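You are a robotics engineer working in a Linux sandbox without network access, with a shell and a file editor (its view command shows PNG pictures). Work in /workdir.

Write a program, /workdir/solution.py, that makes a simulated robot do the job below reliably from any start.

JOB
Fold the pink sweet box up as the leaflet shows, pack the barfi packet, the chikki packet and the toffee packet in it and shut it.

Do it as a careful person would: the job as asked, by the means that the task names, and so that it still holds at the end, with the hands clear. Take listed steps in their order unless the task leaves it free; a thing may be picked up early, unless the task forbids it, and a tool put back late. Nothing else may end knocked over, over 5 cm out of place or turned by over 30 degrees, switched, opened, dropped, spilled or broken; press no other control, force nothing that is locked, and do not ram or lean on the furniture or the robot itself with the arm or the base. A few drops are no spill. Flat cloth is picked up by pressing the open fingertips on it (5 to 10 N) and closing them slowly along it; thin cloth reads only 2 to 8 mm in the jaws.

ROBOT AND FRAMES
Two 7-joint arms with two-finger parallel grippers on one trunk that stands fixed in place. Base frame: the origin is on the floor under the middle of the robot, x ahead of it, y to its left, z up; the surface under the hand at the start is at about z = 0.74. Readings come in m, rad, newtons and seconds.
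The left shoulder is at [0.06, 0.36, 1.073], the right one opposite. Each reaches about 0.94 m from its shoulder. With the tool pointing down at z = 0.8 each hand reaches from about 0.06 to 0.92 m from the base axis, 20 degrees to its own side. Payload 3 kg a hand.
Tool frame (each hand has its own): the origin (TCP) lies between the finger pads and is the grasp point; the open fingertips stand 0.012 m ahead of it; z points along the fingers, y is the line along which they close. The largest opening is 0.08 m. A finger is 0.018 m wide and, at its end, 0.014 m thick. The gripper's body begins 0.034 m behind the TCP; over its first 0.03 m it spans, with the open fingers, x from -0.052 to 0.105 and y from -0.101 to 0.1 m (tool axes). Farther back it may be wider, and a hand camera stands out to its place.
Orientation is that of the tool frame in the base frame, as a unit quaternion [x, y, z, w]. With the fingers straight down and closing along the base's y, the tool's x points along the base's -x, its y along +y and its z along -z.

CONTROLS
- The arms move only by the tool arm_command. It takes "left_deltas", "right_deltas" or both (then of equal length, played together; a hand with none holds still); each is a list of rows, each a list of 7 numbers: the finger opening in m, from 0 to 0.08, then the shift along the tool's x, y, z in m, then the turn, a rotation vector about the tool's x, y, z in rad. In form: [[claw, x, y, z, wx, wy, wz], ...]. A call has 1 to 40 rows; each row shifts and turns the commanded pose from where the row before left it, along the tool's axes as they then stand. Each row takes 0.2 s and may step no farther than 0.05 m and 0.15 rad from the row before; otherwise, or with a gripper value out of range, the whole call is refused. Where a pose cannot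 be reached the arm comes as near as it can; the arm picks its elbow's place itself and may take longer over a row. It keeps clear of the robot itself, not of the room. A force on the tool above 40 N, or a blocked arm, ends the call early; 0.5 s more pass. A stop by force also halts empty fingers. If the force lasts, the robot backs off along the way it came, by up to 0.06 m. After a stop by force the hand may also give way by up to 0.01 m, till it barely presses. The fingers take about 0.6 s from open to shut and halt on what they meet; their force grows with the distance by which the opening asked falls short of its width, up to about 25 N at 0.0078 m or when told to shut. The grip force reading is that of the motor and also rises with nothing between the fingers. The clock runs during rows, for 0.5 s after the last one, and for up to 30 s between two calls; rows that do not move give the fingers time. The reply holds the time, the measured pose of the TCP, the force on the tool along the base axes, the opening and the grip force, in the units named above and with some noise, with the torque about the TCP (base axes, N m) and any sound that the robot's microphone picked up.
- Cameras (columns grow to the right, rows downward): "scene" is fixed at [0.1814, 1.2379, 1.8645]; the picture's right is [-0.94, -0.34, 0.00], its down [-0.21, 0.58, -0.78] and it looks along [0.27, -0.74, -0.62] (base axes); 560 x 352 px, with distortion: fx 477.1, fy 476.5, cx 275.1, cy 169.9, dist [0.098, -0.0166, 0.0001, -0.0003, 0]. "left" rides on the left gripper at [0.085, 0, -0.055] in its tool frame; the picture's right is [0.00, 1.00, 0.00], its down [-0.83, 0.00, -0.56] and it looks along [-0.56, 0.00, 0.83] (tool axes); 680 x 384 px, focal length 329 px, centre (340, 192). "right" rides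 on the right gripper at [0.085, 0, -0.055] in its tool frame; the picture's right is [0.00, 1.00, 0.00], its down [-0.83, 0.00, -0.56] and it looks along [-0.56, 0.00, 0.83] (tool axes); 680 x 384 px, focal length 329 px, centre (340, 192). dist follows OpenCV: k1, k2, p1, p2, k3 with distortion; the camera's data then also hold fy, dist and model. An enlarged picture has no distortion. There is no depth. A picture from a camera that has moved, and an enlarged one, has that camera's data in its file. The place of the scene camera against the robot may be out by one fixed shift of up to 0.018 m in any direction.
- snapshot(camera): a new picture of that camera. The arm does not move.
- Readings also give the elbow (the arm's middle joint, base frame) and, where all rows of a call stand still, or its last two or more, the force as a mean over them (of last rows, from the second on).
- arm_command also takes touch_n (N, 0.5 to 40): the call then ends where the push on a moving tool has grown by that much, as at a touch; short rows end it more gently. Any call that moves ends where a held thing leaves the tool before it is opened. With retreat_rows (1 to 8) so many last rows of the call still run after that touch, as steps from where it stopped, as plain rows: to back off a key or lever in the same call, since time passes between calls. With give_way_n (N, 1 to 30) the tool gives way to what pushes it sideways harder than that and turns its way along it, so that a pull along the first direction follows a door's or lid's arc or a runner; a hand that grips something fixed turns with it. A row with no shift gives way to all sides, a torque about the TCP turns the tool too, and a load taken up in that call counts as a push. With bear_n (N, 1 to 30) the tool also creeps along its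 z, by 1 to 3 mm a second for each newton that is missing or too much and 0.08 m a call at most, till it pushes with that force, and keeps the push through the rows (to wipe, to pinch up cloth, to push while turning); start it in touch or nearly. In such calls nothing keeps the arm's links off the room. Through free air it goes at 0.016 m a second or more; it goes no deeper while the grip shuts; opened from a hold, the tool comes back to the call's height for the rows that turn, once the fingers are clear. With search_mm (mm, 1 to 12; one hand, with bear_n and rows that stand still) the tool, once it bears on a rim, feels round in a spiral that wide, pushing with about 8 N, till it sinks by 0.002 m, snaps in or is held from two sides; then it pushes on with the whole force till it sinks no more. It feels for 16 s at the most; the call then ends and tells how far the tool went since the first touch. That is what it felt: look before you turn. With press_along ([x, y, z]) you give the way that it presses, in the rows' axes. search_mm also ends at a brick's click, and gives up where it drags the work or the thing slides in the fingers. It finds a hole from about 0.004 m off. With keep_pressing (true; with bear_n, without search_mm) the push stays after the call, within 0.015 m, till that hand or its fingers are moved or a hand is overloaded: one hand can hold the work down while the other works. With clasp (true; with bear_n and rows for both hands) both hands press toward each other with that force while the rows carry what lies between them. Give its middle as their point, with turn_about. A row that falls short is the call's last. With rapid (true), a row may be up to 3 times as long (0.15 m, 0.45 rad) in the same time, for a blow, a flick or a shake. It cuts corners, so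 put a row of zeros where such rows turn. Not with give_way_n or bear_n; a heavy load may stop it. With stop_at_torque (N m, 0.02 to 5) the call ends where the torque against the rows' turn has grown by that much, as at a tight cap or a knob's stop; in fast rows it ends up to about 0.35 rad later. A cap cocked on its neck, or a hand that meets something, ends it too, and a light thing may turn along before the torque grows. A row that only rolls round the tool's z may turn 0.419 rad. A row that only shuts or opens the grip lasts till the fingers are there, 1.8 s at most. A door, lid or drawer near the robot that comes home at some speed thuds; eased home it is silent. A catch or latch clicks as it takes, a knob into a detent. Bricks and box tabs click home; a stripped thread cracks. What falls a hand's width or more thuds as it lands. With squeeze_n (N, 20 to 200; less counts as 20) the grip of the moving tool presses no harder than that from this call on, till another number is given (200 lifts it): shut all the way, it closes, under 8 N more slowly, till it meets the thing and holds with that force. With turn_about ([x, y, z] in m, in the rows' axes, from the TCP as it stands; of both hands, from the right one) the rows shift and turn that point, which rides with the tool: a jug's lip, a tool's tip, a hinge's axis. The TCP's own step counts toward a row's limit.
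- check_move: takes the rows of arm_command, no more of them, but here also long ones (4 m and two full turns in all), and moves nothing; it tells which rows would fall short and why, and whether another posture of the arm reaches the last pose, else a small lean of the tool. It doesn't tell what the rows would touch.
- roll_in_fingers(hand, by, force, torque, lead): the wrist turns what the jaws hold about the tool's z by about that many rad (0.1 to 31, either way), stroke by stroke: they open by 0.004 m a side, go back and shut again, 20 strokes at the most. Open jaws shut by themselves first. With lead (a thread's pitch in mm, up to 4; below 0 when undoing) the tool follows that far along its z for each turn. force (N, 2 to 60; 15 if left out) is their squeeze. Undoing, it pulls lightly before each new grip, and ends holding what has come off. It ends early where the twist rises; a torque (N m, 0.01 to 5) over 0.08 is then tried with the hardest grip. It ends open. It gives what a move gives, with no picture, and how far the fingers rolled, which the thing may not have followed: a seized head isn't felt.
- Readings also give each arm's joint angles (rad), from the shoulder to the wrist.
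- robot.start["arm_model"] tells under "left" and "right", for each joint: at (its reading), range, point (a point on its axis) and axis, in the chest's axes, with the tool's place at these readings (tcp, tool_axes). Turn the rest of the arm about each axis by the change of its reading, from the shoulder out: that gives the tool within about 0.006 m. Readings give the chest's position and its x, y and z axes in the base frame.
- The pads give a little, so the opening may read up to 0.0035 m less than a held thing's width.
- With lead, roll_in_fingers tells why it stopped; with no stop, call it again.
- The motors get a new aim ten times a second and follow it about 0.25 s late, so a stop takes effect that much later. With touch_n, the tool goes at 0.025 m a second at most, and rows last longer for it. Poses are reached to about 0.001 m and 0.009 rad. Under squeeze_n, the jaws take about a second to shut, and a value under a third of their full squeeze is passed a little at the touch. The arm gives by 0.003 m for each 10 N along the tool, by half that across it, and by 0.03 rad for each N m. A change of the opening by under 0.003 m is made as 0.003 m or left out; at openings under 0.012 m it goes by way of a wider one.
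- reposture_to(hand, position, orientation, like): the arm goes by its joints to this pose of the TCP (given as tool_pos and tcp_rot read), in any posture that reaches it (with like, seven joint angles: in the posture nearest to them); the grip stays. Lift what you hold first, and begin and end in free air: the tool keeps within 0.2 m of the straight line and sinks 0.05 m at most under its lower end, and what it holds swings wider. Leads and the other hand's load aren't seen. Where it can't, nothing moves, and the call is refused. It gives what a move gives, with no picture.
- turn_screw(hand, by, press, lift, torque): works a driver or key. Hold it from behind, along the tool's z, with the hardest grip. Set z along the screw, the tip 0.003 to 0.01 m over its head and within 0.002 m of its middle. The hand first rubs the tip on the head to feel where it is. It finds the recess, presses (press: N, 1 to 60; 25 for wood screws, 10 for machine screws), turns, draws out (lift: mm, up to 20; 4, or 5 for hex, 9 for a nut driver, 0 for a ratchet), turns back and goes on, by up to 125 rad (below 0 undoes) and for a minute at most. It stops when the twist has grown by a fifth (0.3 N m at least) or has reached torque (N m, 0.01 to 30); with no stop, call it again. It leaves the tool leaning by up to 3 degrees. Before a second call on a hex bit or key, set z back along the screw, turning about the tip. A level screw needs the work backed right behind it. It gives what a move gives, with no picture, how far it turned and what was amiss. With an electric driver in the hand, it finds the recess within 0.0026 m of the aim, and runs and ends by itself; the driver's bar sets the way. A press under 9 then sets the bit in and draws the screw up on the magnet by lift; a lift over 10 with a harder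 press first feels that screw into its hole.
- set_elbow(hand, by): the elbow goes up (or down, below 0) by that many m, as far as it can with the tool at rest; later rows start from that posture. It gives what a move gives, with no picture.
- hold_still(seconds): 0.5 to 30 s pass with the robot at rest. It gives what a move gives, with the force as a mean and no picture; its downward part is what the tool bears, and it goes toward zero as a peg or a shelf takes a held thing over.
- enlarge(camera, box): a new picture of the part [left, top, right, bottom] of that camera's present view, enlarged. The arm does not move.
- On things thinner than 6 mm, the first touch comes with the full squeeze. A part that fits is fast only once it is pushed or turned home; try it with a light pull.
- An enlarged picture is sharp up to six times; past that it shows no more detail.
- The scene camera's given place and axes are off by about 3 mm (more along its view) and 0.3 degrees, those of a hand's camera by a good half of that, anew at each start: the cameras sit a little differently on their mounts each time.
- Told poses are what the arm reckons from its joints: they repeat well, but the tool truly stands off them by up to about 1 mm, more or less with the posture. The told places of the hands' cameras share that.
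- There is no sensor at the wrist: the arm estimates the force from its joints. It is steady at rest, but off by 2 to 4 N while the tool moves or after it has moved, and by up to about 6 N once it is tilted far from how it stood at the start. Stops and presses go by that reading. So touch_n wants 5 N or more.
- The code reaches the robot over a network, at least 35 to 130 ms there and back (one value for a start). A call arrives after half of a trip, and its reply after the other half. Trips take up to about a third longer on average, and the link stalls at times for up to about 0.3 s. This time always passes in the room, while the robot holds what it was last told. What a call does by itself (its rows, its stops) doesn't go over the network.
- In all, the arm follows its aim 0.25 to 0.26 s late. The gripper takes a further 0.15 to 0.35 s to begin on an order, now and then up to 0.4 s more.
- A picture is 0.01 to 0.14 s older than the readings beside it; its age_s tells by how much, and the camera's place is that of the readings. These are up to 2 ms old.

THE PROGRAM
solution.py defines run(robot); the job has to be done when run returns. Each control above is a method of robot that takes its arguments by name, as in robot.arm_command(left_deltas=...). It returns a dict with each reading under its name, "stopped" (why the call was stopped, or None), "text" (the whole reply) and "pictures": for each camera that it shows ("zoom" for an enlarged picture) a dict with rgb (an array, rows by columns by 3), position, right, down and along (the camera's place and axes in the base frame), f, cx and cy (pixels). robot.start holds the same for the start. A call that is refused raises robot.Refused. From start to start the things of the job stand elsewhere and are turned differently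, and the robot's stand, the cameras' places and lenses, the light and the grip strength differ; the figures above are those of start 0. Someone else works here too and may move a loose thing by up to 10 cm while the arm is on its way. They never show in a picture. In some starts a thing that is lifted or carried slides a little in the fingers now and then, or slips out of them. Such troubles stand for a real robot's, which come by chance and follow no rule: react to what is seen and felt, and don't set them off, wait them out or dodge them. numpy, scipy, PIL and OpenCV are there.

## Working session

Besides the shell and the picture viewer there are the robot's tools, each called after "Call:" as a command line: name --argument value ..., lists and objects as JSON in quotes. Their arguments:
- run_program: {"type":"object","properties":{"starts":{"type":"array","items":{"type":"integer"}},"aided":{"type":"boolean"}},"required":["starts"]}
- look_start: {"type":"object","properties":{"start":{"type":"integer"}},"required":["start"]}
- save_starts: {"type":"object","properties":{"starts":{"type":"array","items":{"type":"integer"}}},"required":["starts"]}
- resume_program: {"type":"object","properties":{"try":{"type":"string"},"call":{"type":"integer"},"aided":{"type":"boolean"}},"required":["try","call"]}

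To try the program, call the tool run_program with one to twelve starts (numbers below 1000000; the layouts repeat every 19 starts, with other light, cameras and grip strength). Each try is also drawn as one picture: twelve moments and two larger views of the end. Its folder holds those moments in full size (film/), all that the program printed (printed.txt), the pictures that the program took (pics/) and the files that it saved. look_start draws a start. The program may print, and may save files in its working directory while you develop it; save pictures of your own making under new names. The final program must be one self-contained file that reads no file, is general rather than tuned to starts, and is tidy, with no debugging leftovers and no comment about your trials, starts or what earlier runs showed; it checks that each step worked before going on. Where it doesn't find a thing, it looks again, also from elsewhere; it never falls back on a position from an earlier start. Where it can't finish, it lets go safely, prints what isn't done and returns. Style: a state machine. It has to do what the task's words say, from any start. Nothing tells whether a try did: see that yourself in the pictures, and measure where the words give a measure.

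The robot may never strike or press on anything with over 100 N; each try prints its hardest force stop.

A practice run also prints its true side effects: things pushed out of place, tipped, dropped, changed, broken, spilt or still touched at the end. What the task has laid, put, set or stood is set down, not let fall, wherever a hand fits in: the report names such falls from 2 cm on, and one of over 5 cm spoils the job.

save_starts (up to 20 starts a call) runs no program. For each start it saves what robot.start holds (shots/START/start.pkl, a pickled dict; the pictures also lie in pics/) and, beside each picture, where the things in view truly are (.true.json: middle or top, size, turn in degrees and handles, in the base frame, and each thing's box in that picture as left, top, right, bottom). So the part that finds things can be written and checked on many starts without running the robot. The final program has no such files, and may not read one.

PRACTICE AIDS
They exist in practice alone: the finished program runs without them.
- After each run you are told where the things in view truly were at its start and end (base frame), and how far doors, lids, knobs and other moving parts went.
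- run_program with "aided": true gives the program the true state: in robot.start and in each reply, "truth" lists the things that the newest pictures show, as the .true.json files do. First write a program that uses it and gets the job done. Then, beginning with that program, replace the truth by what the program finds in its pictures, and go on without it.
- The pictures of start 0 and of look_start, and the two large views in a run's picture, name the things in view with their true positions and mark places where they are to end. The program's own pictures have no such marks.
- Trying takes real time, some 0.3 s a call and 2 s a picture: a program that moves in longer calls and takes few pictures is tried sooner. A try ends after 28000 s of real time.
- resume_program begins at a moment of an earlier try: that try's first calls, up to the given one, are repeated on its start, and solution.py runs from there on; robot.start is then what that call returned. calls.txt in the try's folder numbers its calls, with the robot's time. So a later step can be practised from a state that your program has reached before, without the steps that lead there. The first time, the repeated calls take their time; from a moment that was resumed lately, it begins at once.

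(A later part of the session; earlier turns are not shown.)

```bash
cd /workdir; cat src/c_vision.py
```

```text
# ---------------------------------------------------------------- vision

class Picture:
    """A hand camera's picture; mount is the camera's offset (mm) and turn on its bracket."""

    def __init__(self, data, mount=np.zeros(6), hands=()):
        self.rgb = cv2.GaussianBlur(data["rgb"].astype(np.float32), (0, 0), 0.7)
        self.size = vec(*self.rgb.shape[1::-1])
        self.focal, self.centre = data["f"], vec(data["cx"], data["cy"]) - 0.5
        self.told = (1000 * np.array(data["position"]),
                     np.array([data["right"], data["down"], data["along"]]))
        self.hands = hands
        self.remount(mount)
        r, g, b = cv2.split(self.rgb)
        light, magenta = r + g + b + 30, np.minimum(r + b - 2 * g, r - g)
        self.layers = np.dstack([light, magenta, np.clip((magenta / light - 0.025) / 0.04, 0, 1)])

    def remount(self, mount):
        position, axes = self.told
        self.position, self.axes = position + mount[:3] @ axes, turn(mount[3:]) @ axes

    def project(self, points):
        q = (points - self.position) @ self.axes.T
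        return self.centre + self.focal * q[..., :2] / np.maximum(q[..., 2:], 1)

    def on_level(self, pixels, z):
        """Where the rays through these pixels meet a level plane."""
        rays = np.insert((pixels - self.centre) / self.focal, 2, 1, axis=-1) @ self.axes
        return self.position + rays * (z - self.position[2]) / np.minimum(rays[..., 2:], -1e-3)

    def shows(self, points, margin=4):
        """Which points lie within the picture and are not hidden by a hand."""
        pixels = self.project(points)
        seen = ((pixels > margin) & (pixels < self.size - margin)).all(-1)
        for tcp, R, blocks in self.hands:
            start = (self.position - tcp) @ R
            rays = (points - self.position) @ R + 1e-9
            for block in blocks:
                a, b = (block[:, 0] - start) / rays, (block[:, 1] - start) / rays
                enter, leave = np.minimum(a, b).max(-1), np.maximum(a, b).min(-1)
                seen &= ~((enter < leave) & (enter > 0) & (enter < 1))
        return seen

    def sample(self, pixels, image=None):
        xy = pixels.reshape(-1, pixels.shape[-2], 2).astype(np.float32)
        image = self.layers if image is None else image
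        values = cv2.remap(image, xy, None, cv2.INTER_LINEAR, borderMode=cv2.BORDER_REPLICATE)
        return values.reshape(pixels.shape[:-1] + image.shape[2:])

    def card_edges(self, pixels, normals, reach):
        """Along each normal: how far off the clearest edge of pink card is, and how clear."""
        steps = np.arange(-reach - 2.5, reach + 2.6, 0.5)
        light, magenta, pink = np.moveaxis(
            self.sample(pixels[:, None] + normals[:, None] * steps[:, None]), -1, 0)
        inside, outside = slice(2, -6), slice(6, -2)
        total = light[:, inside] + light[:, outside]
        hue = (magenta[:, inside] - magenta[:, outside]) / total / 0.025
        shade = np.abs(light[:, inside] - light[:, outside]) / total / 0.12
        return best_peaks(np.maximum(hue, shade) * pink[:, :-8], steps[4:-4], reach)


def best_peaks(response, steps, reach):
    """In each row the place and height of the best peak, near ones being preferred."""
    before, middle, after = response[:, :-2], response[:, 1:-1], response[:, 2:]
    worth = np.tanh(middle) * (1 - 0.4 * np.abs(steps[1:-1]) / reach)
    worth[(middle < before) | (middle < after)] = 0
    best = np.arange(len(worth)), worth.argmax(1)
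    bend = np.maximum(2 * middle[best] - before[best] - after[best], 1e-6)
    fine = np.clip((after[best] - before[best]) / bend / 2, -0.5, 0.5)
    return steps[1:-1][best[1]] + fine / 2, np.minimum(middle[best], 1) * (worth[best] > 0)


def least_squares_step(pixels_at, x, normals, offsets, weights, prior, spread):
    """One Gauss-Newton step that moves outline pixels along their normals onto found edges."""
    here = pixels_at(x)
    J = np.array([((pixels_at(x + 0.01 * e) - here) * normals).sum(1) / 0.01
                  for e in np.eye(len(x))]).T
    A = (J.T * weights) @ J + np.diag(spread ** -2.0)
    return x + np.linalg.solve(A, (J.T * weights) @ offsets + (prior - x) / spread ** 2)


class Card:
    """Points on the outlines and faces of the panels, to compare a box with a picture."""

    GRID_ZERO = vec(130, 250)

    def __init__(self):
        edges, faces = [], []
        self.masks = np.zeros((len(PANELS), 500, 430), np.uint8)
        for i, (_, point, axis, outline) in enumerate(PANELS.values()):
            corners = np.array(outline, float)
            cv2.fillPoly(self.masks[i], [np.round(corners + self.GRID_ZERO).astype(np.int32)], 1)
            way = np.sign(cv2.contourArea(corners.astype(np.float32), True))
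            for a, b in zip(corners, np.roll(corners, -1, 0)):
                length = np.linalg.norm(b - a)
                along, count = (b - a) / length, max(1, round(length / 6))
                for p in a + np.outer(np.arange(count) + 0.5, b - a) / count:
                    edges.append((i, *p, 0, way * along[1], -way * along[0], 0, self.crease(i, p)))
            core = cv2.erode(self.masks[i], np.ones((9, 9), np.uint8))[::12, ::12]
            faces += [(i, *(p * 12 - self.GRID_ZERO), 0) for p in np.argwhere(core)[:, ::-1]]
        edges, faces = np.array(edges), np.array(faces)
        self.edge_panel, self.edge_point = edges[:, 0].astype(int), edges[:, 1:4]
        self.edge_out, self.edge_crease = edges[:, 4:7], edges[:, 7].astype(int)
        self.face_panel, self.face_point = faces[:, 0].astype(int), faces[:, 1:]

    @staticmethod
    def crease(panel, p):
        """Number of the panel whose hinge runs through this outline point; 0 on a cut edge."""
        for k, (name, (parent, _, _, outline)) in enumerate(PANELS.items()):
            if parent and list(PANELS)[panel] in (name, parent):
                other = outline if k != panel else PANELS[parent][3]
                if cv2.pointPolygonTest(np.float32(other), tuple(p), True) > -0.6:
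                    return k
        return 0

    @staticmethod
    def place(frames, panel, points):
        return np.einsum("nij,nj->ni", frames[0][panel], points) + frames[1][panel]

    def visible(self, frames, picture, panel, points):
        """The points on the face that is turned to the camera, and which of them it sees."""
        R, t = frames
        eye = np.einsum("kji,kj->ki", R, picture.position - t)
        points = points + np.outer(np.sign(eye[panel, 2]) * HALF_CARD, Z)
        world = self.place(frames, panel, points)
        local = (world - t[:, None]) @ R
        face = (np.sign(eye[:, 2]) * HALF_CARD)[:, None]
        share = (face - local[..., 2]) / (eye[:, 2:] - local[..., 2] + 1e-9)
        hit = local[..., :2] + share[..., None] * (eye[:, None, :2] - local[..., :2])
        cell = np.clip(np.round(hit + self.GRID_ZERO), 0, (429, 499)).astype(int)
        covered = self.masks[np.arange(len(R))[:, None], cell[..., 1], cell[..., 0]] > 0
        return points, ~(covered & (share > 0.003) & (share < 1)).any(0) & picture.shows(world)

    def outline(self, box, picture):
        """The visible outline: panels, points on them, pixels, outward normals and weights."""
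        frames, panel = box.frames(), self.edge_panel
        bend = np.abs([0, *box.angles.values()])[self.edge_crease]
        mitred = self.edge_point + self.edge_out * HALF_CARD * sin(bend)[:, None]
        points, seen = self.visible(frames, picture, panel, mitred)
        pixels, inward, along = (picture.project(self.place(frames, panel, points + step))
                                 for step in (0, -self.edge_out, np.cross(Z, self.edge_out)))
        normals = (along - pixels)[:, ::-1] * (1, -1)
        length = np.linalg.norm(normals, axis=1) + 1e-9
        depth = ((pixels - inward) * normals).sum(1) / length
        normals *= (np.sign(depth) / length)[:, None]
        weights = np.where(self.edge_crease, 0.4, 1) * np.minimum(length, 1)
        keep = seen & (np.abs(depth) > 0.12) & ((bend > 35) | (self.edge_crease == 0))
        return panel[keep], points[keep], pixels[keep], normals[keep], weights[keep]

    def faces(self, box, picture):
        frames = box.frames()
        points, seen = self.visible(frames, picture, self.face_panel, self.face_point)
        return self.place(frames, self.face_panel, points)[seen]

    def evidence(self, box, picture):
        """How much of the picture speaks for this box, and the share of its outline found."""
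        _, _, pixels, normals, weights = self.outline(box, picture)
        faces = self.faces(box, picture)
        if len(pixels) < 10 or len(faces) < 10:
            return 0.0, 0.0
        found = picture.card_edges(pixels, normals, 1.5)[1] @ weights
        not_pink = (1 - picture.sample(picture.project(faces))[:, 2]).sum()
        return found - 0.3 * weights.sum() - 0.7 * not_pink, found / weights.sum()

    def edge_offsets(self, box, picture, reach):
        panel, points, pixels, normals, weights = self.outline(box, picture)
        if len(pixels) < 10:
            return panel, points, normals, 0 * weights, 0 * weights
        offsets, clear = picture.card_edges(pixels, normals, reach)
        return panel, points, normals, offsets, 0.5 * weights * clear ** 2 / (1 + (3 * offsets / reach) ** 2)

    def refine(self, box, picture, loose, reaches=(8, 6, 4, 3, 2, 2)):
        """Fit the box's place, and its creases within their spreads, to the picture's edges."""
        def build(x):
            return box.placed(*x[:3]).folded(dict(zip(loose, x[3:])))

        x = prior = vec(*box.origin[:2], box.yaw, *(box.angles[name] for name in loose))
        for reach in reaches:
            panel, points, *found = self.edge_offsets(build(x), picture, reach)
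            x = least_squares_step(
                lambda y: picture.project(self.place(build(y).frames(), panel, points)),
                x, *found, prior, vec(10, 10, 5, *loose.values()))
        return build(x)

    def scan(self, box, picture, name, low, high):
        """The fold of one crease that suits the picture best."""
        return max((box.folded({name: a}) for a in np.arange(low, high + 1, 2.0)),
                   key=lambda b: self.evidence(b, picture)[0])

    def search(self, box, picture, shift, swing):
        """Places near the box's own at which its faces best cover what is pink."""
        faces = box.from_base(self.faces(box, picture))
        faces = faces[::max(1, len(faces) // 150)]
        if not len(faces):
            return []
        pink = cv2.GaussianBlur(picture.layers[..., 2], (0, 0), 3)
        pink[[0, -1]] = pink[:, [0, -1]] = 0.6
        steps = np.arange(-shift, shift + 1, 7.0)
        origins = box.origin + np.stack(np.meshgrid(steps, steps, 0), -1).reshape(-1, 3)
        ranked = []
        for yaw in box.yaw + np.arange(-swing, swing + 1, 4.0):
            points = origins[:, None] + faces @ turn(Z, yaw).T
            cover = picture.sample(picture.project(points), pink).mean(1)
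            ranked += [(cover[i], *origins[i, :2], yaw) for i in np.argsort(cover)[-12:]]
        places = []
        for _, *place in sorted(ranked, reverse=True):
            if len(places) < 6 and all(np.abs(np.subtract(place, p) * (1, 1, 2)).max() > 12 for p in places):
                places.append(place)
        return [box.placed(*place) for place in places]

    def calibrate(self, box, views):
        """From (side, picture) views of the flat blank: its place and both cameras' mounts."""
        def build(x):
            mounts = {LEFT: x[4:10], RIGHT: x[10:]}
            for side, picture in views:
                picture.remount(mounts[side])
            return Box(x[:3], x[3], box.angles), mounts

        def pixels_at(x):
            frames = build(x)[0].frames()
            return np.vstack([picture.project(self.place(frames, *edges[:2]))
                              for (_, picture), edges in zip(views, found)])

        x = prior = vec(*box.origin, box.yaw, *np.zeros(12))
        spread = vec(20, 20, 4, 5, *2 * [1.2, 1.2, 1.8, 0.15, 0.15, 0.15])
        for reach in (8, 6, 4, 3, 2, 2):
            found = [self.edge_offsets(build(x)[0], picture, reach) for _, picture in views]
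            normals, offsets, weights = (np.concatenate([f[k] for f in found]) for k in (2, 3, 4))
            x = least_squares_step(pixels_at, x, normals, offsets, 0.1 * weights, prior, spread)
        return build(x)


def plan_grid(x0, x1, y0, y1, z, cell):
    return np.stack(np.meshgrid(np.arange(x0, x1, cell), np.arange(y0, y1, cell), z), -1)[:, :, 0]


def leaflet_foot(picture, blank_faces, y0, y1):
    """The least x of the leaflet standing behind the blank, between y0 and y1."""
    x, _, z = blank_faces.mean(0)
    grid = plan_grid(x + 60, x + 600, y0 - 300, y1 + 100, z, 4)
    light, _, pink = np.moveaxis(picture.sample(picture.project(grid)), -1, 0)
    card_light = np.median(picture.sample(picture.project(blank_faces))[:, 0])
    paper = ((light > 0.9 * card_light) & (pink < 0.7) & picture.shows(grid)).astype(np.uint8)
    paper = cv2.morphologyEx(paper, cv2.MORPH_OPEN, np.ones((3, 3)))
    paper = cv2.morphologyEx(paper, cv2.MORPH_CLOSE, np.ones((3, 3)))
    count, labels, stats, _ = cv2.connectedComponentsWithStats(paper)
    sheet = np.isin(labels, [k for k in range(1, count) if stats[k, cv2.CC_STAT_AREA] > 600])
    sheet &= (grid[..., 1] > y0) & (grid[..., 1] < y1)
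    return grid[sheet][:, 0].min() if sheet.any() else np.inf


class Packet:
    """A flat packet with a coloured wrapper; a place is its top's middle and its yaw."""

    THICK, RIM = 16.0, 4.0

    def __init__(self, name, length, width, colour):
        self.name, self.length, self.width, self.colour = name, length, width, colour

    def wrapper(self, picture):
        """Per pixel: the wrapper's colour, from about 0 to 1, and the brightness."""
        light = picture.layers[..., 0]
        return np.dstack([self.colour(*cv2.split(picture.rgb), light) / light, light])

    def guess(self, picture, x0, x1, y0, y1, z):
        """The place within this area where a rim of the packet's size and colour lies."""
        grid = plan_grid(x0, x1, y0, y1, z, 2)
        colour, light = np.moveaxis(picture.sample(picture.project(grid), self.wrapper(picture)), -1, 0)
        shown = picture.shows(grid)
        colour = np.float32(np.clip(colour, 0, 1) * shown)
        label = np.float32(np.clip(2 * light / np.median(light) - 2, 0, 1) * shown)
        offsets, best = plan_grid(-76, 77, -76, 77, 0, 2), (-np.inf, None)
        for yaw in range(0, 180, 5):
            beyond = (np.abs(offsets @ turn(Z, yaw))[..., :2] - (self.length / 2, self.width / 2)).max(-1)
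            rim, around, inside = (np.float32(m) / m.sum() for m in (
                (beyond > -6) & (beyond < 2), (beyond > 8) & (beyond < 16), beyond < -6))
            coloured = cv2.filter2D(colour, -1, rim - around, borderType=cv2.BORDER_CONSTANT)
            labelled = cv2.filter2D(label, -1, inside - around, borderType=cv2.BORDER_CONSTANT)
            score = coloured * (1 + np.maximum(labelled, 0))
            if score.max() > best[0]:
                best = score.max(), vec(*grid.reshape(-1, 3)[score.argmax()], yaw)
        return best[1]

    def outline(self, place, picture):
        """Points of the silhouette and the label's border, their outward ways and signs."""
        eye = (picture.position - place[:3]) @ turn(Z, place[3])
        points, outward, signs = [], [], []
        half = vec(self.length / 2, self.width / 2, 0)
        for out, along in ((U, V), (-U, V), (V, U), (-V, U)):
            low = -self.THICK * Z * ((eye - out * half) @ out > 0)
            for k in np.linspace(-0.8, 0.8, round(half @ along / 3)):
                p = (out + k * along) * half
                points += [p + low, p - self.RIM * out]
                outward += [out, out]
                signs += [1, -1]
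        return np.array(points), np.array(outward), np.array(signs)

    def fit(self, picture, place):
        """The place fitted to the picture's edges, and the share of the outline found."""
        def world(x, local):
            return x[:3] + local @ turn(Z, x[3]).T

        image, x = self.wrapper(picture), place
        for reach in (12, 9, 6, 4, 3, 2):
            points, outward, signs = self.outline(x, picture)
            pixels, along = (picture.project(world(x, points + d)) for d in (0, np.cross(Z, outward)))
            normals = (along - pixels)[:, ::-1] * (-1, 1)
            normals /= np.linalg.norm(normals, axis=1, keepdims=True) + 1e-9
            steps = np.arange(-reach - 1.5, reach + 1.6, 0.5)
            colour, light = np.moveaxis(
                picture.sample(pixels[:, None] + normals[:, None] * steps[:, None], image), -1, 0)
            drop = (colour[:, :-4] - colour[:, 4:]) * signs[:, None] / 0.3
            tinted = np.clip(3 * np.maximum(colour[:, :-4], colour[:, 4:]) + 0.5, 0, 1)
            offsets, clear = best_peaks(drop * tinted, steps[2:-2], reach)
            clear *= picture.shows(world(x, points))
            x = least_squares_step(lambda y: picture.project(world(y, points)), x, normals, offsets,
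                                   0.5 * clear ** 2 / (1 + (3 * offsets / reach) ** 2),
                                   place, vec(10, 10, 8, 8))
        return x, (clear > 0.3).mean()


PACKETS = (Packet("barfi", 105, 54, lambda r, g, b, light: 7 * np.minimum(g - r, g - b) - 0.1 * light),
           Packet("chikki", 110, 46, lambda r, g, b, light: 4 * np.minimum(r - b, 3 * (r - g)) - light),
           Packet("toffee", 95, 50, lambda r, g, b, light: 7 * np.minimum(b - r, b - g)))
```

```bash
cd /workdir; cat dev/base.py; cat dev/prim.py
```

```text
import numpy as np, cv2, json, pickle
from scipy.spatial.transform import Rotation as Rot

def Rq(q): return Rot.from_quat(q).as_matrix()
def Rz(a): return Rot.from_rotvec([0,0,a]).as_matrix()
def Rv(v): return Rot.from_rotvec(v).as_matrix()
DOWN=np.diag([-1.,1.,-1.])
D=np.radians
np.set_printoptions(suppress=True)
LOG=open('log.txt','w'); JL=open('joints.txt','w')
def log(*a):
    print(*a,file=LOG); LOG.flush()
def unit(v):
    v=np.array(v,float); return v/np.linalg.norm(v)
def ori(cam,lean=(0,0)):
    """camera side azimuth (deg, box frame), lean of the wrist toward (u,v) in deg"""
    return Rv([-D(lean[1]),D(lean[0]),0])@Rz(D(cam)+np.pi)@DOWN

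SHORT={'front wall':'F','back wall':'B','lid':'L','tuck flap':'T','left front ear':'lfe','left back ear':'lbe','right front ear':'rfe','right back ear':'rbe',
'left outer wall':'lo','left wall top':'lt','left inner wall':'li','right outer wall':'ro','right wall top':'rt','right inner wall':'ri','left lid wing':'lw','right lid wing':'rw'}
class Arms:
    def __init__(s,robot):
        s.r=robot; s.last=robot.start
        s.cmd={}; s.grip={}
        s.O=np.array([0,0,0.74]); s.B=np.eye(3)
        for h in ('left','right'):
            s.cmd[h]=s.pose(h); s.grip[h]=float(np.clip(s.last[h+'_gripper_width'],0,0.08))
    def pose(s,h):
        return np.array(s.last[h+'_tool_pos']),Rq(s.last[h+'_tcp_rot'])
    def setbox(s,x,y,yaw): s.O=np.array([x,y,0.74]); s.B=Rz(D(yaw))
    def W(s,p,R,pt=(0,0,12)):
        R=s.B@R
        return s.O+s.B@np.array(p)/1000-R@np.array(pt)/1000,R
    def where(s,h,pt=(0,0,12),cmd=False):
        p,R=s.cmd[h] if cmd else s.pose(h)
        return s.B.T@(p+R@np.array(pt)/1000-s.O)*1000
    def run(s,paths,step=0.04,ang=0.13,**kw):
        """paths: hand -> list of (p,R,g) world; equal length"""
        rows={h:[] for h in paths}; cur={h:s.cmd[h] for h in paths}; gs=dict(s.grip)
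        for i in range(len(next(iter(paths.values())))):
            n=1
            for h in paths:
                p,R,g=paths[h][i]; p0,R0=cur[h]
                n=max(n,int(np.ceil(np.linalg.norm(p-p0)/step-1e-6)),int(np.ceil(Rot.from_matrix(R0.T@R).magnitude()/ang)))
            for h in paths:
                p,R,g=paths[h][i]; p0,R0=cur[h]
                if g is not None: gs[h]=g
                rv=Rot.from_matrix(R0.T@R).as_rotvec();Rc=R0
                for k in range(n):
                    rows[h].append([float(x) for x in (gs[h],*(Rc.T@((p-p0)/n)),*(rv/n))]); Rc=Rc@Rv(rv/n)
                cur[h]=(p,R)
        N=len(next(iter(rows.values())))
        for k in range(0,N,40):
            s.last=s.r.arm_command(**{h+'_deltas':rows[h][k:k+40] for h in rows},**kw)
            for ln in s.last['text'].split('\n'):
                if not ln.startswith(('t:','left_','right_','chest','left joints','right joints','stops so far','hardest press')): log('  >>',ln[:330])
            print(json.dumps([s.last['t']]+[s.last[h+k] for h in ('left','right') for k in ('_joint angles','_elbow','_tool_pos','_tcp_rot')]),file=JL,flush=True)
            if s.last['stopped']: break
        s.grip=gs
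        for h in paths: s.cmd[h]=cur[h] if not (s.last['stopped'] or 'bear_n' in kw or 'out of reach' in s.last['text']) else s.pose(h)
        return s.last
    def go(s,h,p,R,g=None,pt=(0,0,12),**kw):
        return s.run({h:[(*s.W(p,R,pt),g)]},**kw)
    def path(s,h,pts,g=None,pt=(0,0,12),**kw):
        return s.run({h:[(*s.W(p,R,pt),g) for p,R in pts]},**kw)
    def elbow(s,h,by):
        e=s.last[h+'_elbow']; s.last=s.r.set_elbow(hand=h,by=by); log('  elbow',e,s.last[h+'_elbow'],s.last[h+'_joint angles'],[l for l in s.last['text'].split('\n') if not l.startswith(('t:','left_','right_','chest','left joints','right joints','stops so far','hardest press'))])
    def angles(s):
        return {SHORT[t['name'][15:]]:t['now'] for t in s.last.get('truth',[]) if 'now' in t}
    def show(s,tag,h=None,pt=(0,0,12)):
        o=f"{tag} t={s.last['t']:.1f}"
        for k in ([h] if h else []):
            o+=f" {k[0]} {np.round(s.where(k,pt),1)} F{np.round(s.B.T@np.array(s.last[k+'_force']),1)} g{s.last[k+'_gripper_width']*1000:.1f} e{np.round(np.degrees(s.B.T@Rot.from_matrix(s.pose(k)[1]@s.cmd[k][1].T).as_rotvec())).astype(int)}"
            o+=f" E{np.round(np.array(s.last[k+'_elbow'])*100).astype(int)}"
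        o+=' '+' '.join(f'{k}={v:.1f}' for k,v in sorted(s.angles().items()) if abs(v)>0.4)
        for t in s.last.get('truth',[]):
            if t['name']=='pink sweet box': o+=f" box{np.round(s.B.T@(np.array(t['centre'])-s.O)*1000).astype(int)} {t['yaw']+90:.0f} {t['tilt']}"
        for k in s.last:
            if 'sound' in k or 'heard' in k: o+=f' {k}:{s.last[k]}'
        log(o)
    def snap(s,cam):
        r=s.r.snapshot(camera=cam)
        if 'truth' in r: s.last['truth']=r['truth']
        return r
    def zoom(s,cam,p,half=0.2,c=None):
        c=c or s.r.snapshot(camera=cam)["pictures"][cam]
        d=s.O+s.B@np.array(p)/1000-c['position'];z=d@c['along']
        x,y=c['f']*(d@c['right'])/z+c['cx'],c['f']*(d@c['down'])/z+c['cy']
        w=c['f']*half/z;h=w*0.63
        r=s.r.enlarge(camera=cam,box=[max(0,x-w),max(0,y-h),min(559,x+w),min(351,y+h)])
        if 'truth' in r: s.last['truth']=r['truth']
        return r
def true_frame(A):
    T={t['name'][15:]:t for t in A.last['truth'] if t['name'].startswith('pink')}
    M={'':(0,0),'back wall':(54,0),'front wall':(-54,0),'left outer wall':(0,93.3),'right outer wall':(0,-93.3)}
    ang=A.angles()
    flat=lambda *k: all(abs(ang.get(x,9))<3 for x in k)
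    if flat('B'): M.update({'lid':(125,0),'left back ear':(90,90),'right back ear':(90,-90)})
    if flat('B','L'): M.update({'tuck flap':(229.7,0),'left lid wing':(175.8,82.2),'right lid wing':(175.8,-82.2)})
    if flat('F'): M.update({'left front ear':(-90,90),'right front ear':(-90,-90)})
    if flat('lo'): M.update({'left wall top':(0,164.2),'left inner wall':(0,171.1)})
    if flat('ro'): M.update({'right wall top':(0,-164.2),'right inner wall':(0,-171.1)})
    a=np.array([complex(*M[k])/1000 for k in M if k in T]);b=np.array([complex(*T[k].get('pivot',T[k]['centre'])[:2]) for k in M if k in T])
    r=((b-b.mean())*np.conj(a-a.mean())).sum();r/=abs(r);o=b.mean()-r*a.mean()
    A.setbox(o.real,o.imag,np.degrees(np.angle(r)))
    log('frame',round(o.real,4),round(o.imag,4),round(np.degrees(np.angle(r)),2),len(a))
Z=np.array([0,0,1.])
HAND={1:'left',-1:'right'}
def sync(A,h): A.cmd[h]=A.pose(h)
def rise(A,h,z,g=None):
    """straight up so that the fingertips are at z"""
    p,R=A.cmd[h]; A.run({h:[(p+Z*max(0.02,z-A.where(h)[2])/1000,R,g)]},step=0.02); sync(A,h)
def press(A,h,N,d=-Z,rows=8,**kw):
    R=A.B.T@A.cmd[h][1]
    A.run({h:[(*A.cmd[h],None)]*rows},bear_n=N,press_along=[float(x) for x in R.T@d],**kw)
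def force(A,h): return A.B.T@np.array(A.last[h+'_force'])
def nudge(A,h,d,g=None,step=0.003,**kw):
    p,R=A.cmd[h]; A.run({h:[(p+A.B@np.array(d,float)/1000,R,g)]},step=step,**kw)
def bear(A,h,F,n=3):
    for k in range(n):
        e=force(A,h)-np.array(F,float)
        if k and np.abs(e).max()<2: break
        nudge(A,h,e/np.array([3.5,3.5,2.5])+(np.array([-0.2,0,0])*-e[2]/2.5))
def hold(A,h,p,R,N=25,g=0.08,pt=(0,0,12),top=60,pre=(0,0)):
    p=np.array(p,float)
    A.path(h,[(p+Z*top,R),(p+Z*5,R)],g,pt=pt,step=0.03)
    nudge(A,h,(0,0,-15),touch_n=5); sync(A,h)
    bear(A,h,(*pre,N)); A.show('hold',h,pt)
def tilt(R,n,a):
    """lean the wrist by a degrees toward the horizontal direction n"""
    return Rv(np.cross(Z,n)*D(a))@R
def lead(R,n,g):
    """leading bottom edge of the finger that faces -n"""
    return (0,np.sign(-n@R[:,1])*(g*500+13.5),12)
def arc(P,n,a,r,w=0): return np.array([*P,1.4])+n*(r*np.cos(D(a))+w*np.sin(D(a)))+Z*(r*np.sin(D(a))-w*np.cos(D(a)))
def edge_lift(A,h,P,n,r,R0,N=10,g=0.08,top=45,key=None,step=0.004,lam=8,dl=0.2,z0=0.6):
    n=np.array([*n,0.]); pt=lead(R0,n,g); R=tilt(R0,-n,lam)
    p=np.array([*P,z0])+n*(r+5)
    A.path(h,[(p+Z*70,R),(p+Z*8,R)],g,pt=pt,step=0.03); A.go(h,p-Z*3,R,pt=pt,step=0.003); A.show(' table',h,pt)
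    p[2]=A.where(h,pt)[2]-0.2; A.go(h,p,R,pt=pt); A.show(' level',h,pt)
    press(A,h,N,-n,rows=7); A.show(' in',h,pt)
    q=A.where(h,pt); off=q-arc(P,n,0,r)
    R=A.B.T@A.cmd[h][1]
    A.path(h,[(arc(P,n,a,r)+off,tilt(R0,-n,lam+dl*a)) for a in np.arange(4,top+1,4)],pt=pt,step=0.05,bear_n=N,press_along=[float(x) for x in R.T@-n])
    A.show(' up',h,pt)
    A.go(h,A.where(h,pt)+n*30+Z*5,R0,pt=pt,step=0.01); sync(A,h); A.show(' rel',h,pt)
def fold(A,h,P,n,r,R0,a0,a1,g=0.08,dwell=7,rr=None,N=None):
    n=np.array([*n,0.]); pt=lead(R0,n,g); rr=rr or r-11
    zs=max(2.5,min(r*np.sin(D(a0))-10,8))
    p0=np.array([*P,zs])+n*(r*np.cos(D(a0))+8)
    A.path(h,[(p0+Z*40,R0),(p0,R0)],g,pt=pt,step=0.02)
    W=[]
    for a in np.r_[np.arange(a0,a1,6),a1]:
        w=arc(P,n,a,rr,1.4)
        if a<90:
            k=np.clip((a-a0)/40,0,1); e=arc(P,n,a,r,1.4)
            zz=e[2]-(r*np.sin(D(a0))-zs)
            w=np.array([*(e[:2]-n[:2]*1),min(zz,w[2]) if a>45 else zz])
        W.append((w,R0))
    A.path(h,W,pt=pt,step=0.008); A.show(' over',h,pt)
    A.last=A.r.hold_still(seconds=dwell); A.show(' dwell',h,pt)
    A.path(h,[(arc(P,n,a,rr+k,1.4),R0) for a,k in ((a1-15,0),(a1-35,3),(a1-50,8))]+[(arc(P,n,80,r+25),R0)],pt=pt,step=0.01); A.show(' back',h,pt)

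def front_ear(A,s,top=148,z=36,g=60):
    h=HAND[s]; R=ori(90*s); c=np.array([-54,90*s,0.])
    def pose(a,g,r=39):
        """centre of the hand when the rear finger bears on the ear at angle a"""
        e=c+np.array([np.sin(D(a)),s*np.cos(D(a)),0])*r; nrm=np.array([-np.cos(D(a)),s*np.sin(D(a)),0])
        f=e+nrm*1.4+np.array([6.75*np.clip(nrm[0]*4,-1,1),9*np.clip(nrm[1]*4,-1,1),0])
        return np.array([f[0]-6.75-g/2,f[1],z]),R,g/1000
    p0=pose(0,g)[0]-[12,0,0]
    A.path(h,[(p0+Z*60,R),(p0,R)],g/1000,step=0.03)
    W=[pose(a,g) for a in range(0,121,10)]
    A.run({h:[(*A.W(p,R),gg) for p,R,gg in W]},step=0.008); A.show(' swept',h)
    gap=2.8+39*np.sin(D(top)); p=np.array([-55.4+gap/2,s*(90+39*np.cos(D(top))+9),z])
    A.go(h,p,R,gap/1000,step=0.002); A.show(' shut',h)
    A.last=A.r.hold_still(seconds=7); A.show(' dwell',h)
    A.go(h,(-45,s*80,z),R,0.04,step=0.003)
    A.go(h,(-45,s*112,z),R,0.04,step=0.008); A.show(' open',h)
    rise(A,h,100); A.show(' off',h)

def grip_front(A,s,N=12,v=62,lean=18,z=46):
    """the hand of side s takes the front wall near its own end"""
    h=HAND[s]; R=ori(90*s,(0,lean*s)); p=np.array([-55,v*s,z])
    A.path(h,[(p+Z*70,R),(p,R)],0.045,step=0.03)
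    A.go(h,p,R,0.0); A.show(' grip',h)
    if N: bear(A,h,(0,0,N)); A.show('hold',h)
def drop_front(A,s):
    h=HAND[s]; bear(A,h,(0,0,0),n=1); nudge(A,h,(0,0,0),g=0.03); rise(A,h,130)
def side_path(s,u=-4):
    """(pose of the hand's centre at the fingertips, R, g)"""
    n=np.array([0,s,0.]); W=[]
    def lead_at(v,z,lam,g):
        R=tilt(ori(180),n,lam); y=R[:,1]*s
        return np.array([u,v*s,z])+y*(g/2+13.5),R,g/1000
    def trail_at(v,z,lam,g):
        R=tilt(ori(180),n,lam); y=R[:,1]*s
        return np.array([u,v*s,z])-y*g/2,R,g/1000
    up=[lead_at(*a,65) for a in ((222,52,10),(208,73,17),(188,92,25),(160,106,33),(128,112,40),(98,108,45))]
    over=[trail_at(*a) for a in ((125,43,45,65),(110,45,45,65),(97,47,45,65),(97,47,36,58),(97,46,27,51),(97,44,18,44),(97,42,9,36),(97,38,0,28))]
    return up,over
def about(P,a,p,R):
    Q=Rv([0,D(a),0]); P=np.array([P[0],0,P[1]]); return Q@(np.array(p,float)-P)+P,Q@R
def part(A,name):
    for t in A.last['truth']:
        if t['name'].endswith(name): return np.round(A.B.T@(np.array(t['centre'])-A.O)*1000)
def raise_back(A,to):
    pt=(9,40,0); uh=255
    def hook(lean,yaw=12): return Rz(D(yaw))@ori(180,(0,lean))
    grip_front(A,-1,N=0)
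    def slope(g,du=0):
        p,R=about((-54,1.4),g,(-55,-62,46.5),ori(-90,(0,-18)))
        return p+[348*(1-np.cos(D(g)))+du,0,348*np.sin(D(g))],R
    A.path('right',[slope(g,-g) for g in (3,8,16)],step=0.02)
    A.setbox(*to)
    A.path('right',[slope(g,-8) for g in (18,25,32)],step=0.015,ang=0.04)
    A.path('left',[((100,240,150),hook(40)),((uh,135,70),hook(40)),((uh,110,23),hook(40))],0.08,pt=pt)
    A.snap('left'); A.show('inclined','left',pt); log(part(A,'flap'))
    A.go('left',(uh-8,77,23),hook(40),pt=pt,step=0.006); A.show('under','left',pt)
    W={'left':[],'right':[]}
    for g,z,l in ((28,34,46),(22,48,58),(14,60,70),(6,70,80),(0,70,80)):
        W['left'].append((*A.W((uh-8*g/32,77,z),hook(l),pt),0.08)); W['right'].append((*A.W(*slope(g,-8*g/32)),0))
    A.run(W,step=0.012); A.snap('left'); A.show('down','right'); log(part(A,'flap'))
    nudge(A,'right',(0,0,0),g=0.03); rise(A,'right',110)
    RH=ori(180,(2,-15))
    A.go('right',(-26,-70,110),RH,0.0)
    hold(A,'right',(-26,-70,6),RH,20,g=0.0,top=30)
    r=uh-54
    arcp=lambda a:((54+r*np.cos(D(a)),77,1.4+r*np.sin(D(a))),hook(max(70,85-a/4),12))
    A.path('left',[arcp(a) for a in range(28,99,10)],pt=pt,step=0.025); A.show('up','left',pt)
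    A.last=A.r.hold_still(seconds=4); A.snap('left'); A.show('dwell','left',pt)
    A.path('left',[arcp(a) for a in range(88,41,-10)],pt=pt,step=0.025); A.show('back','left',pt)
    p,R=arcp(43); A.path('left',[(np.add(p,(0,90,10)),R),((130,230,270),ori(180,(0,20)))],pt=pt); A.show('off','left',pt)
def overfold_back(A,top=144):
    rise(A,'right',130)
    A.run({'right':[(*A.W((0,-200,100),ori(-90)),0.08)],'left':[(*A.W((130,130,290),ori(90)),0)]})
    hold(A,'right',(0,-200,5),ori(-90),25,top=30)
    R=ori(0,(20,0)); pt=(-9,0,12.6); v=15
    def at(a,r,w=1.4): return (54+r*np.cos(D(a))+w*np.sin(D(a)),v,1.4+r*np.sin(D(a))-w*np.cos(D(a)))
    A.path('left',[((190,60,250),ori(30)),((255,v,195),ori(0)),((255,v,128),ori(0))],0.0,pt=pt); A.snap('scene'); A.show('behind','left',pt)
    fwd=[(at(a,218),ori(0,(np.clip(a/4-10,0,20),0))) for a in range(41,122,8)]+[(at(121+9*k,218-160*k),R) for k in (0.25,0.5,0.75,1)]
    A.path('left',fwd[:11],pt=pt,step=0.025); A.snap('scene'); A.show('over','left',pt)
    A.path('left',fwd[11:],pt=pt,step=0.015); A.show('slid','left',pt)
    for a in (135,140,top):
        A.go('left',at(a,58),R,pt=pt,step=0.003); A.show(f'press{a}','left',pt)
    A.last=A.r.hold_still(seconds=7); A.snap('scene'); A.show('dwell','left',pt)
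    A.path('left',[(at(130,58),R)]+fwd[:3:-1],pt=pt,step=0.025); A.show('back','left',pt)
    A.go('left',np.add(fwd[4][0],(10,0,60)),fwd[4][1],pt=pt); A.snap('scene'); A.show('off','left',pt)
def back_ear(A,s,top=148):
    h=HAND[s]
    K=np.array([[-20,0,42,42,40,44,0,83],[-5,0,42,42,40,44,0,83],[15,5,38,43,40,36,0,86],[30,22,29,46,39,24,0,87],[45,42,21,44,39,20,0,87],[60,62,15,43,39,20,0,86],
                [90,90,8,40,40,20,6,82],[120,90,4,39,41,20,12,75],[150,90,3,39,42,20,12,71]],float)
    def pose(a):
        psi,lam,z,r,g,out,b=[np.interp(a,K[:,0],K[:,i]) for i in range(1,8)]
        n=np.array([-np.sin(D(psi)),s*np.cos(D(psi)),0]); R=tilt(tilt(ori(s*(90+psi)),n,lam),np.array([0,s,0.]),out)
        f=r*np.sin(D(a))-1.4*np.cos(D(a))
        c=np.array([54+(z-1.4)/np.tan(D(b))-f/np.sin(D(b)),s*(90+r*np.cos(D(a))+1.4*np.sin(D(a))),z])
        o=np.array([np.cos(D(psi)),s*np.sin(D(psi)),0])
        return (*A.W(c,R,(-9*np.clip((a-psi)/10,0,1),np.sign(o@R[:,1])*g/2,12)),g/1000)
    R=ori(90*s,(0,42*s))
    A.path(h,[((42,170*s,120),R),((42,162*s,46),R),((42,130*s,42),R)],0.08,step=0.025); A.snap(h); A.show(' astride',h)
    A.go(h,(42,130*s,42),R,0.044)
    for a0,a1 in ((-5,30),(30,60),(60,90),(90,top)):
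        A.run({h:[pose(a) for a in np.linspace(a0,a1,5)]},step=0.008); A.show(f' ear{a1}',h)
    A.last=A.r.hold_still(seconds=6); A.snap(h); A.show(' dwell',h)
    p,R,g=pose(90)
    A.run({h:[pose(120),(p,R,g),(p+A.B@[-0.025,0,0.005],R,g),(p+A.B@[-0.03,0,0.06],R,g)]},step=0.012); A.show(' off',h)
def pull_back(A,s,to=42):
    h=HAND[s]; R=ori(90*s,(0,12*s)); pt=(0,40*np.sign(R[0,1]),12)
    A.path(h,[((60,180*s,150),R),((115,170*s,125),R),((115,122*s,125),R)],0.08,pt=pt,step=0.03)
    A.go(h,(to,122*s,125),R,pt=pt,step=0.012); A.snap(h); A.show(' pulled',h,pt)
    A.path(h,[((85,122*s,125),R),((85,175*s,130),R)],pt=pt,step=0.015); A.show(' off',h,pt)
def roll(A,s):
    h=HAND[s]; n=np.array([0,s,0.]); R=ori(180); pt=lead(R,n,0.065)
    A.go(h,(0,250*s,150),R,0.065)
    edge_lift(A,h,(0,167*s),(0,s),72.3,R,N=8,top=64,dl=0.35,g=0.065)
    A.snap(h); A.show(' lifted',h)
    A.path(h,[((0,248*s,30),R),((0,248*s,1.5),R)],pt=pt,step=0.01)
    A.path(h,[((0,238*s,1.5),R),((0,235*s,15),R),((0,231*s,30),tilt(R,n,4))],pt=pt,step=0.005); A.show(' up',h,pt)
    up,over=side_path(s)
    for W in (up,over[:3],over[3:]):
        A.run({h:[(*A.W(p,R),g) for p,R,g in W]},step=0.008); A.show(' roll',h)
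    def trail_at(v,z,lam,g,gc=None):
        R=tilt(ori(180),n,lam); y=R[:,1]*s
        return np.array([-4,v*s,z])-y*g/2,R,(g if gc is None else gc)/1000
    A.go(h,*trail_at(95,27.5,0,30),step=0.003); A.show(' low',h)
    A.go(h,*trail_at(95,27.5,0,19,0),step=0.003); A.last=A.r.hold_still(seconds=0.5); A.show(' shut',h)
    for lam,z in ((4,30),(0,27)):
        A.go(h,*trail_at(94.7,z,lam,10,0),step=0.003); A.last=A.r.hold_still(seconds=0.5); A.show(f' lam{lam}',h)
    A.go(h,*trail_at(100,30,0,24));A.last=A.r.hold_still(seconds=1); A.show(' open',h)
    rise(A,h,110); A.show(' off',h)
def move_box(A,h,to):
    s=1 if h=='left' else -1
    A.setbox(*to); A.go(h,(-55,62*s,47),ori(90*s,(0,18*s)),step=0.012,ang=0.04); bear(A,h,(0,0,12)); A.show('moved',h)
def seat(A,s,N=20):
    h=HAND[s]; R=ori(180)
    A.path(h,[((-3,88*s,100),R)],0.0); A.go(h,(-3,88*s,79),R,step=0.01)
    for z in (74,72,70,68,66):
        A.go(h,(-3,88*s,z),R,step=0.003); A.show(f' seat{z}',h)
        if 'click' in str(A.last.get('heard')) or force(A,h)[2]>N: break
    rise(A,h,110); A.show(' off',h)
def wing(A,s,top=156,z=133):
    h=HAND[s]; R=ori(90*s,(0,80*s)); ys=-np.sign(R[0,1])
    def pose(w,e,g,du=0):
        p=(54-e*np.sin(D(w))+1.4*np.cos(D(w))+du,s*(83.6+e*np.cos(D(w))+1.4*np.sin(D(w))),z)
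        return (*A.W(p,R,(0,ys*(g/2+(13.5 if w<=90 else 0)),12.6)),g/1000)
    p,Rw,g=pose(0,45,60,14); v=A.B@[0,s,0]
    A.elbow(h,0.2)
    for lean in (35,55,70):
        A.go(h,(40,190*s,170),ori(90*s,(0,lean*s)),0.06); A.show(' lean',h); A.elbow(h,0.2)
    A.run({h:[(p+v*0.04,Rw,g),(p,Rw,g)]},step=0.03); A.snap(h); A.show(' behind',h)
    for W in ([(0,45,60),(15,45,60,-3),(30,45,60,-5)],[(45,46,60,-5),(60,47,60,-4)],[(75,49,60,-2),(90,50,60)],[(105,38,60),(120,40,60)],[(130,39,52),(140,39,40),(148,39,29),(top,39,2.8+39*np.sin(D(top)))]):
        A.run({h:[pose(*w) for w in W]},step=0.006); A.show(f' w{W[-1][0]}',h)
    A.last=A.r.hold_still(seconds=6); A.snap(h); A.show(' dwell',h)
    p,Rw,g=pose(95,38,60)
    A.run({h:[pose(140,39,40),pose(120,40,60),(p,Rw,g),(p+v*0.07,Rw,g),(*A.W((20,190*s,170),ori(90*s,(0,40*s))),0.06)]},step=0.02); A.snap(h); A.show(' off',h)
def flap(A,v=38,back=108,lean=22):
    h='left'
    def at(L,lam,e=32):
        c=np.array([54+104.7*np.sin(D(L))-e*np.sin(D(lam)),v,72.4+104.7*np.cos(D(L))+e*np.cos(D(lam))])
        return c,ori(90,(-lam,0))
    p,R=at(0,0); A.path(h,[((20,150,270),R),(p+Z*60,R),(p,R)],0.05,step=0.03); A.go(h,p,R,0.0); A.show(' grip',h)
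    for W in ([(10,0),(20,0),(30,0)],[(40,0),(50,0),(60,0)],[(70,0),(80,0),(90,0)],[(100,lean/3),(back,lean*0.7),(back,lean)]):
        A.path(h,[at(*w) for w in W],step=0.012); A.show(f' L{W[-1][0]}',h)
    A.last=A.r.hold_still(seconds=6); A.snap(h); A.show(' dwell',h)
    A.path(h,[at(*w) for w in ((100,10),(90,3),(80,0),(70,0))],step=0.012); A.show(' back',h)
    nudge(A,h,(0,0,0),g=0.04); rise(A,h,220); A.snap(h); A.show(' off',h)
def thing(A,name):
    for t in A.last['truth']:
        if t['name'].startswith(name): return t
def tshow(A,name):
    t=thing(A,name)
    log('   ',name,t and (np.round(A.B.T@(np.array(t['centre'])-A.O)*1000),t['yaw'],t['tilt']))
def pack(A,name,width,off,pitch,z,lean=7,u=1):
    h='right'; A.snap(h); t=thing(A,name); c=A.B.T@(np.array(t['centre'])-A.O)*1000
    az=(t['yaw']-np.degrees(np.arctan2(A.B[1,0],A.B[0,0]))-45)%180+45; d=np.array([np.cos(D(az)),np.sin(D(az)),0])
    R=tilt(ori(az),-d,pitch); p=c-d*off; p[2]=c[2]-2+9*np.sin(D(pitch))*0.3
    A.path(h,[(p+Z*120,R),(p+Z*30,R)],(width+20)/1000); A.last=A.r.hold_still(seconds=0.5); A.show(' over',h)
    A.go(h,p,R,step=0.01); A.go(h,p,R,0.0,squeeze_n=20); A.show(' grip',h)
    A.go(h,p+Z*110,R,step=0.02); A.last=A.r.hold_still(seconds=0.5); A.snap(h); A.show(' lift',h); tshow(A,name)
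    R=ori(90,(-lean,0)); q=np.array([u,-off,z])
    A.path(h,[((u-30,-150,150),R),(q-R[:,2]*100,R)],step=0.03); A.snap(h); A.show(' above',h); tshow(A,name)
    A.go(h,q-R[:,2]*12,R,step=0.012); A.show(' near',h)
    A.go(h,q,R,step=0.003,touch_n=6); A.snap(h); A.show(' down',h); tshow(A,name)
    g=A.last[h+'_gripper_width']+0.006
    nudge(A,h,(0,0,0),g=g); A.last=A.r.hold_still(seconds=0.5); A.snap(h); A.show(' open',h); tshow(A,name)
    A.go(h,q-R[:,2]*110,R,step=0.02); A.snap(h); A.show(' up',h); tshow(A,name)
    A.go(h,(-50,-250,250),ori(180))
def vpose(L,T,lam,g=50,e=None,v=30):
    if e is None: e=(g-3)/np.sin(D(L+T+lam)) if L+lam<0 else (g-2.5/np.cos(D(L+lam)))*np.cos(D(L+lam))/np.sin(D(T))
    a=D(L+T); C=np.array([54-104.7*np.sin(D(L)),72.4+104.7*np.cos(D(L))])
    P=C+min(e,49)*np.array([-np.sin(a),np.cos(a)])+1.4*np.array([np.cos(a),np.sin(a)])
    P=P+np.array([np.cos(D(lam)),-np.sin(D(lam))])*(g/2+13.5*np.clip((90-lam-L-T)/20,0,1))
    return np.array([P[0],v,P[1]]),ori(90,(lam,0))
def lpose(L,d,lam,g=50,v=30):
    P=np.array([54,72.4])+(104.7-d)*np.array([-np.sin(D(L)),np.cos(D(L))])+1.4*np.array([np.cos(D(L)),np.sin(D(L))])
    P=P-np.array([np.cos(D(lam)),-np.sin(D(lam))])*g/2
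    return np.array([P[0],v,P[1]]),ori(90,(lam,0))
def shut(A):
    h='left'; pt=(0,0,12.6)
    p,R=vpose(-64,71,0,e=46); p=p+[10,0,0]
    A.path(h,[((150,150,260),R),(p+Z*60,R),(p,R)],0.05,pt=pt); A.snap(h); A.show(' behind',h)
    for W in ([(-64,71,0,50,46),(-52,85,10,50,47)],[(-45,100,18,50,47)],[(-35,112,25)],[(-28,115,24)]):
        A.path(h,[vpose(*w) for w in W],pt=pt,step=0.008); A.snap(h); A.show(f' v{W[-1][:2]}',h)
    bear(A,'right',(0,0,0),n=1); nudge(A,'right',(0,0,0),g=0.03); rise(A,'right',95); A.path('right',[((-100,-60,100),ori(-90,(0,-8))),((-100,-200,180),ori(-90))]); A.show(' alone',h)
    A.go('right',(-30,-250,130),ori(-90,(0,-10)))
    for W in ([(-15,116,21),(0,117,18)],[(10,118,14),(20,119,10)],[(30,120,3),(40,120,-4)],[(46,121,-9),(52,121,-14)],[(56,119,-17),(60,115,-20)]):
        A.path(h,[vpose(*w) for w in W],pt=pt,step=0.008); A.snap('right'); A.show(f' v{W[-1][:2]}',h)
    for W in ([(62,30,-12),(66,22,-5)],[(72,18,0),(78,16,0)],[(84,15,0)],[(88,15,0)],[(90,15,0)],[(92,15,0)]):
        A.path(h,[lpose(*w) for w in W],pt=pt,step=0.005); A.snap('right'); A.show(f' l{W[-1][:2]}',h)
    A.last=A.r.hold_still(seconds=6); A.show(' dwell',h)
    for k in range(3):
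        nudge(A,h,(0,0,6+10*k)); A.snap('right'); A.show(' up',h)
    rise(A,h,200); A.last=A.r.hold_still(seconds=5); A.snap('right'); A.show(' end',h)
```

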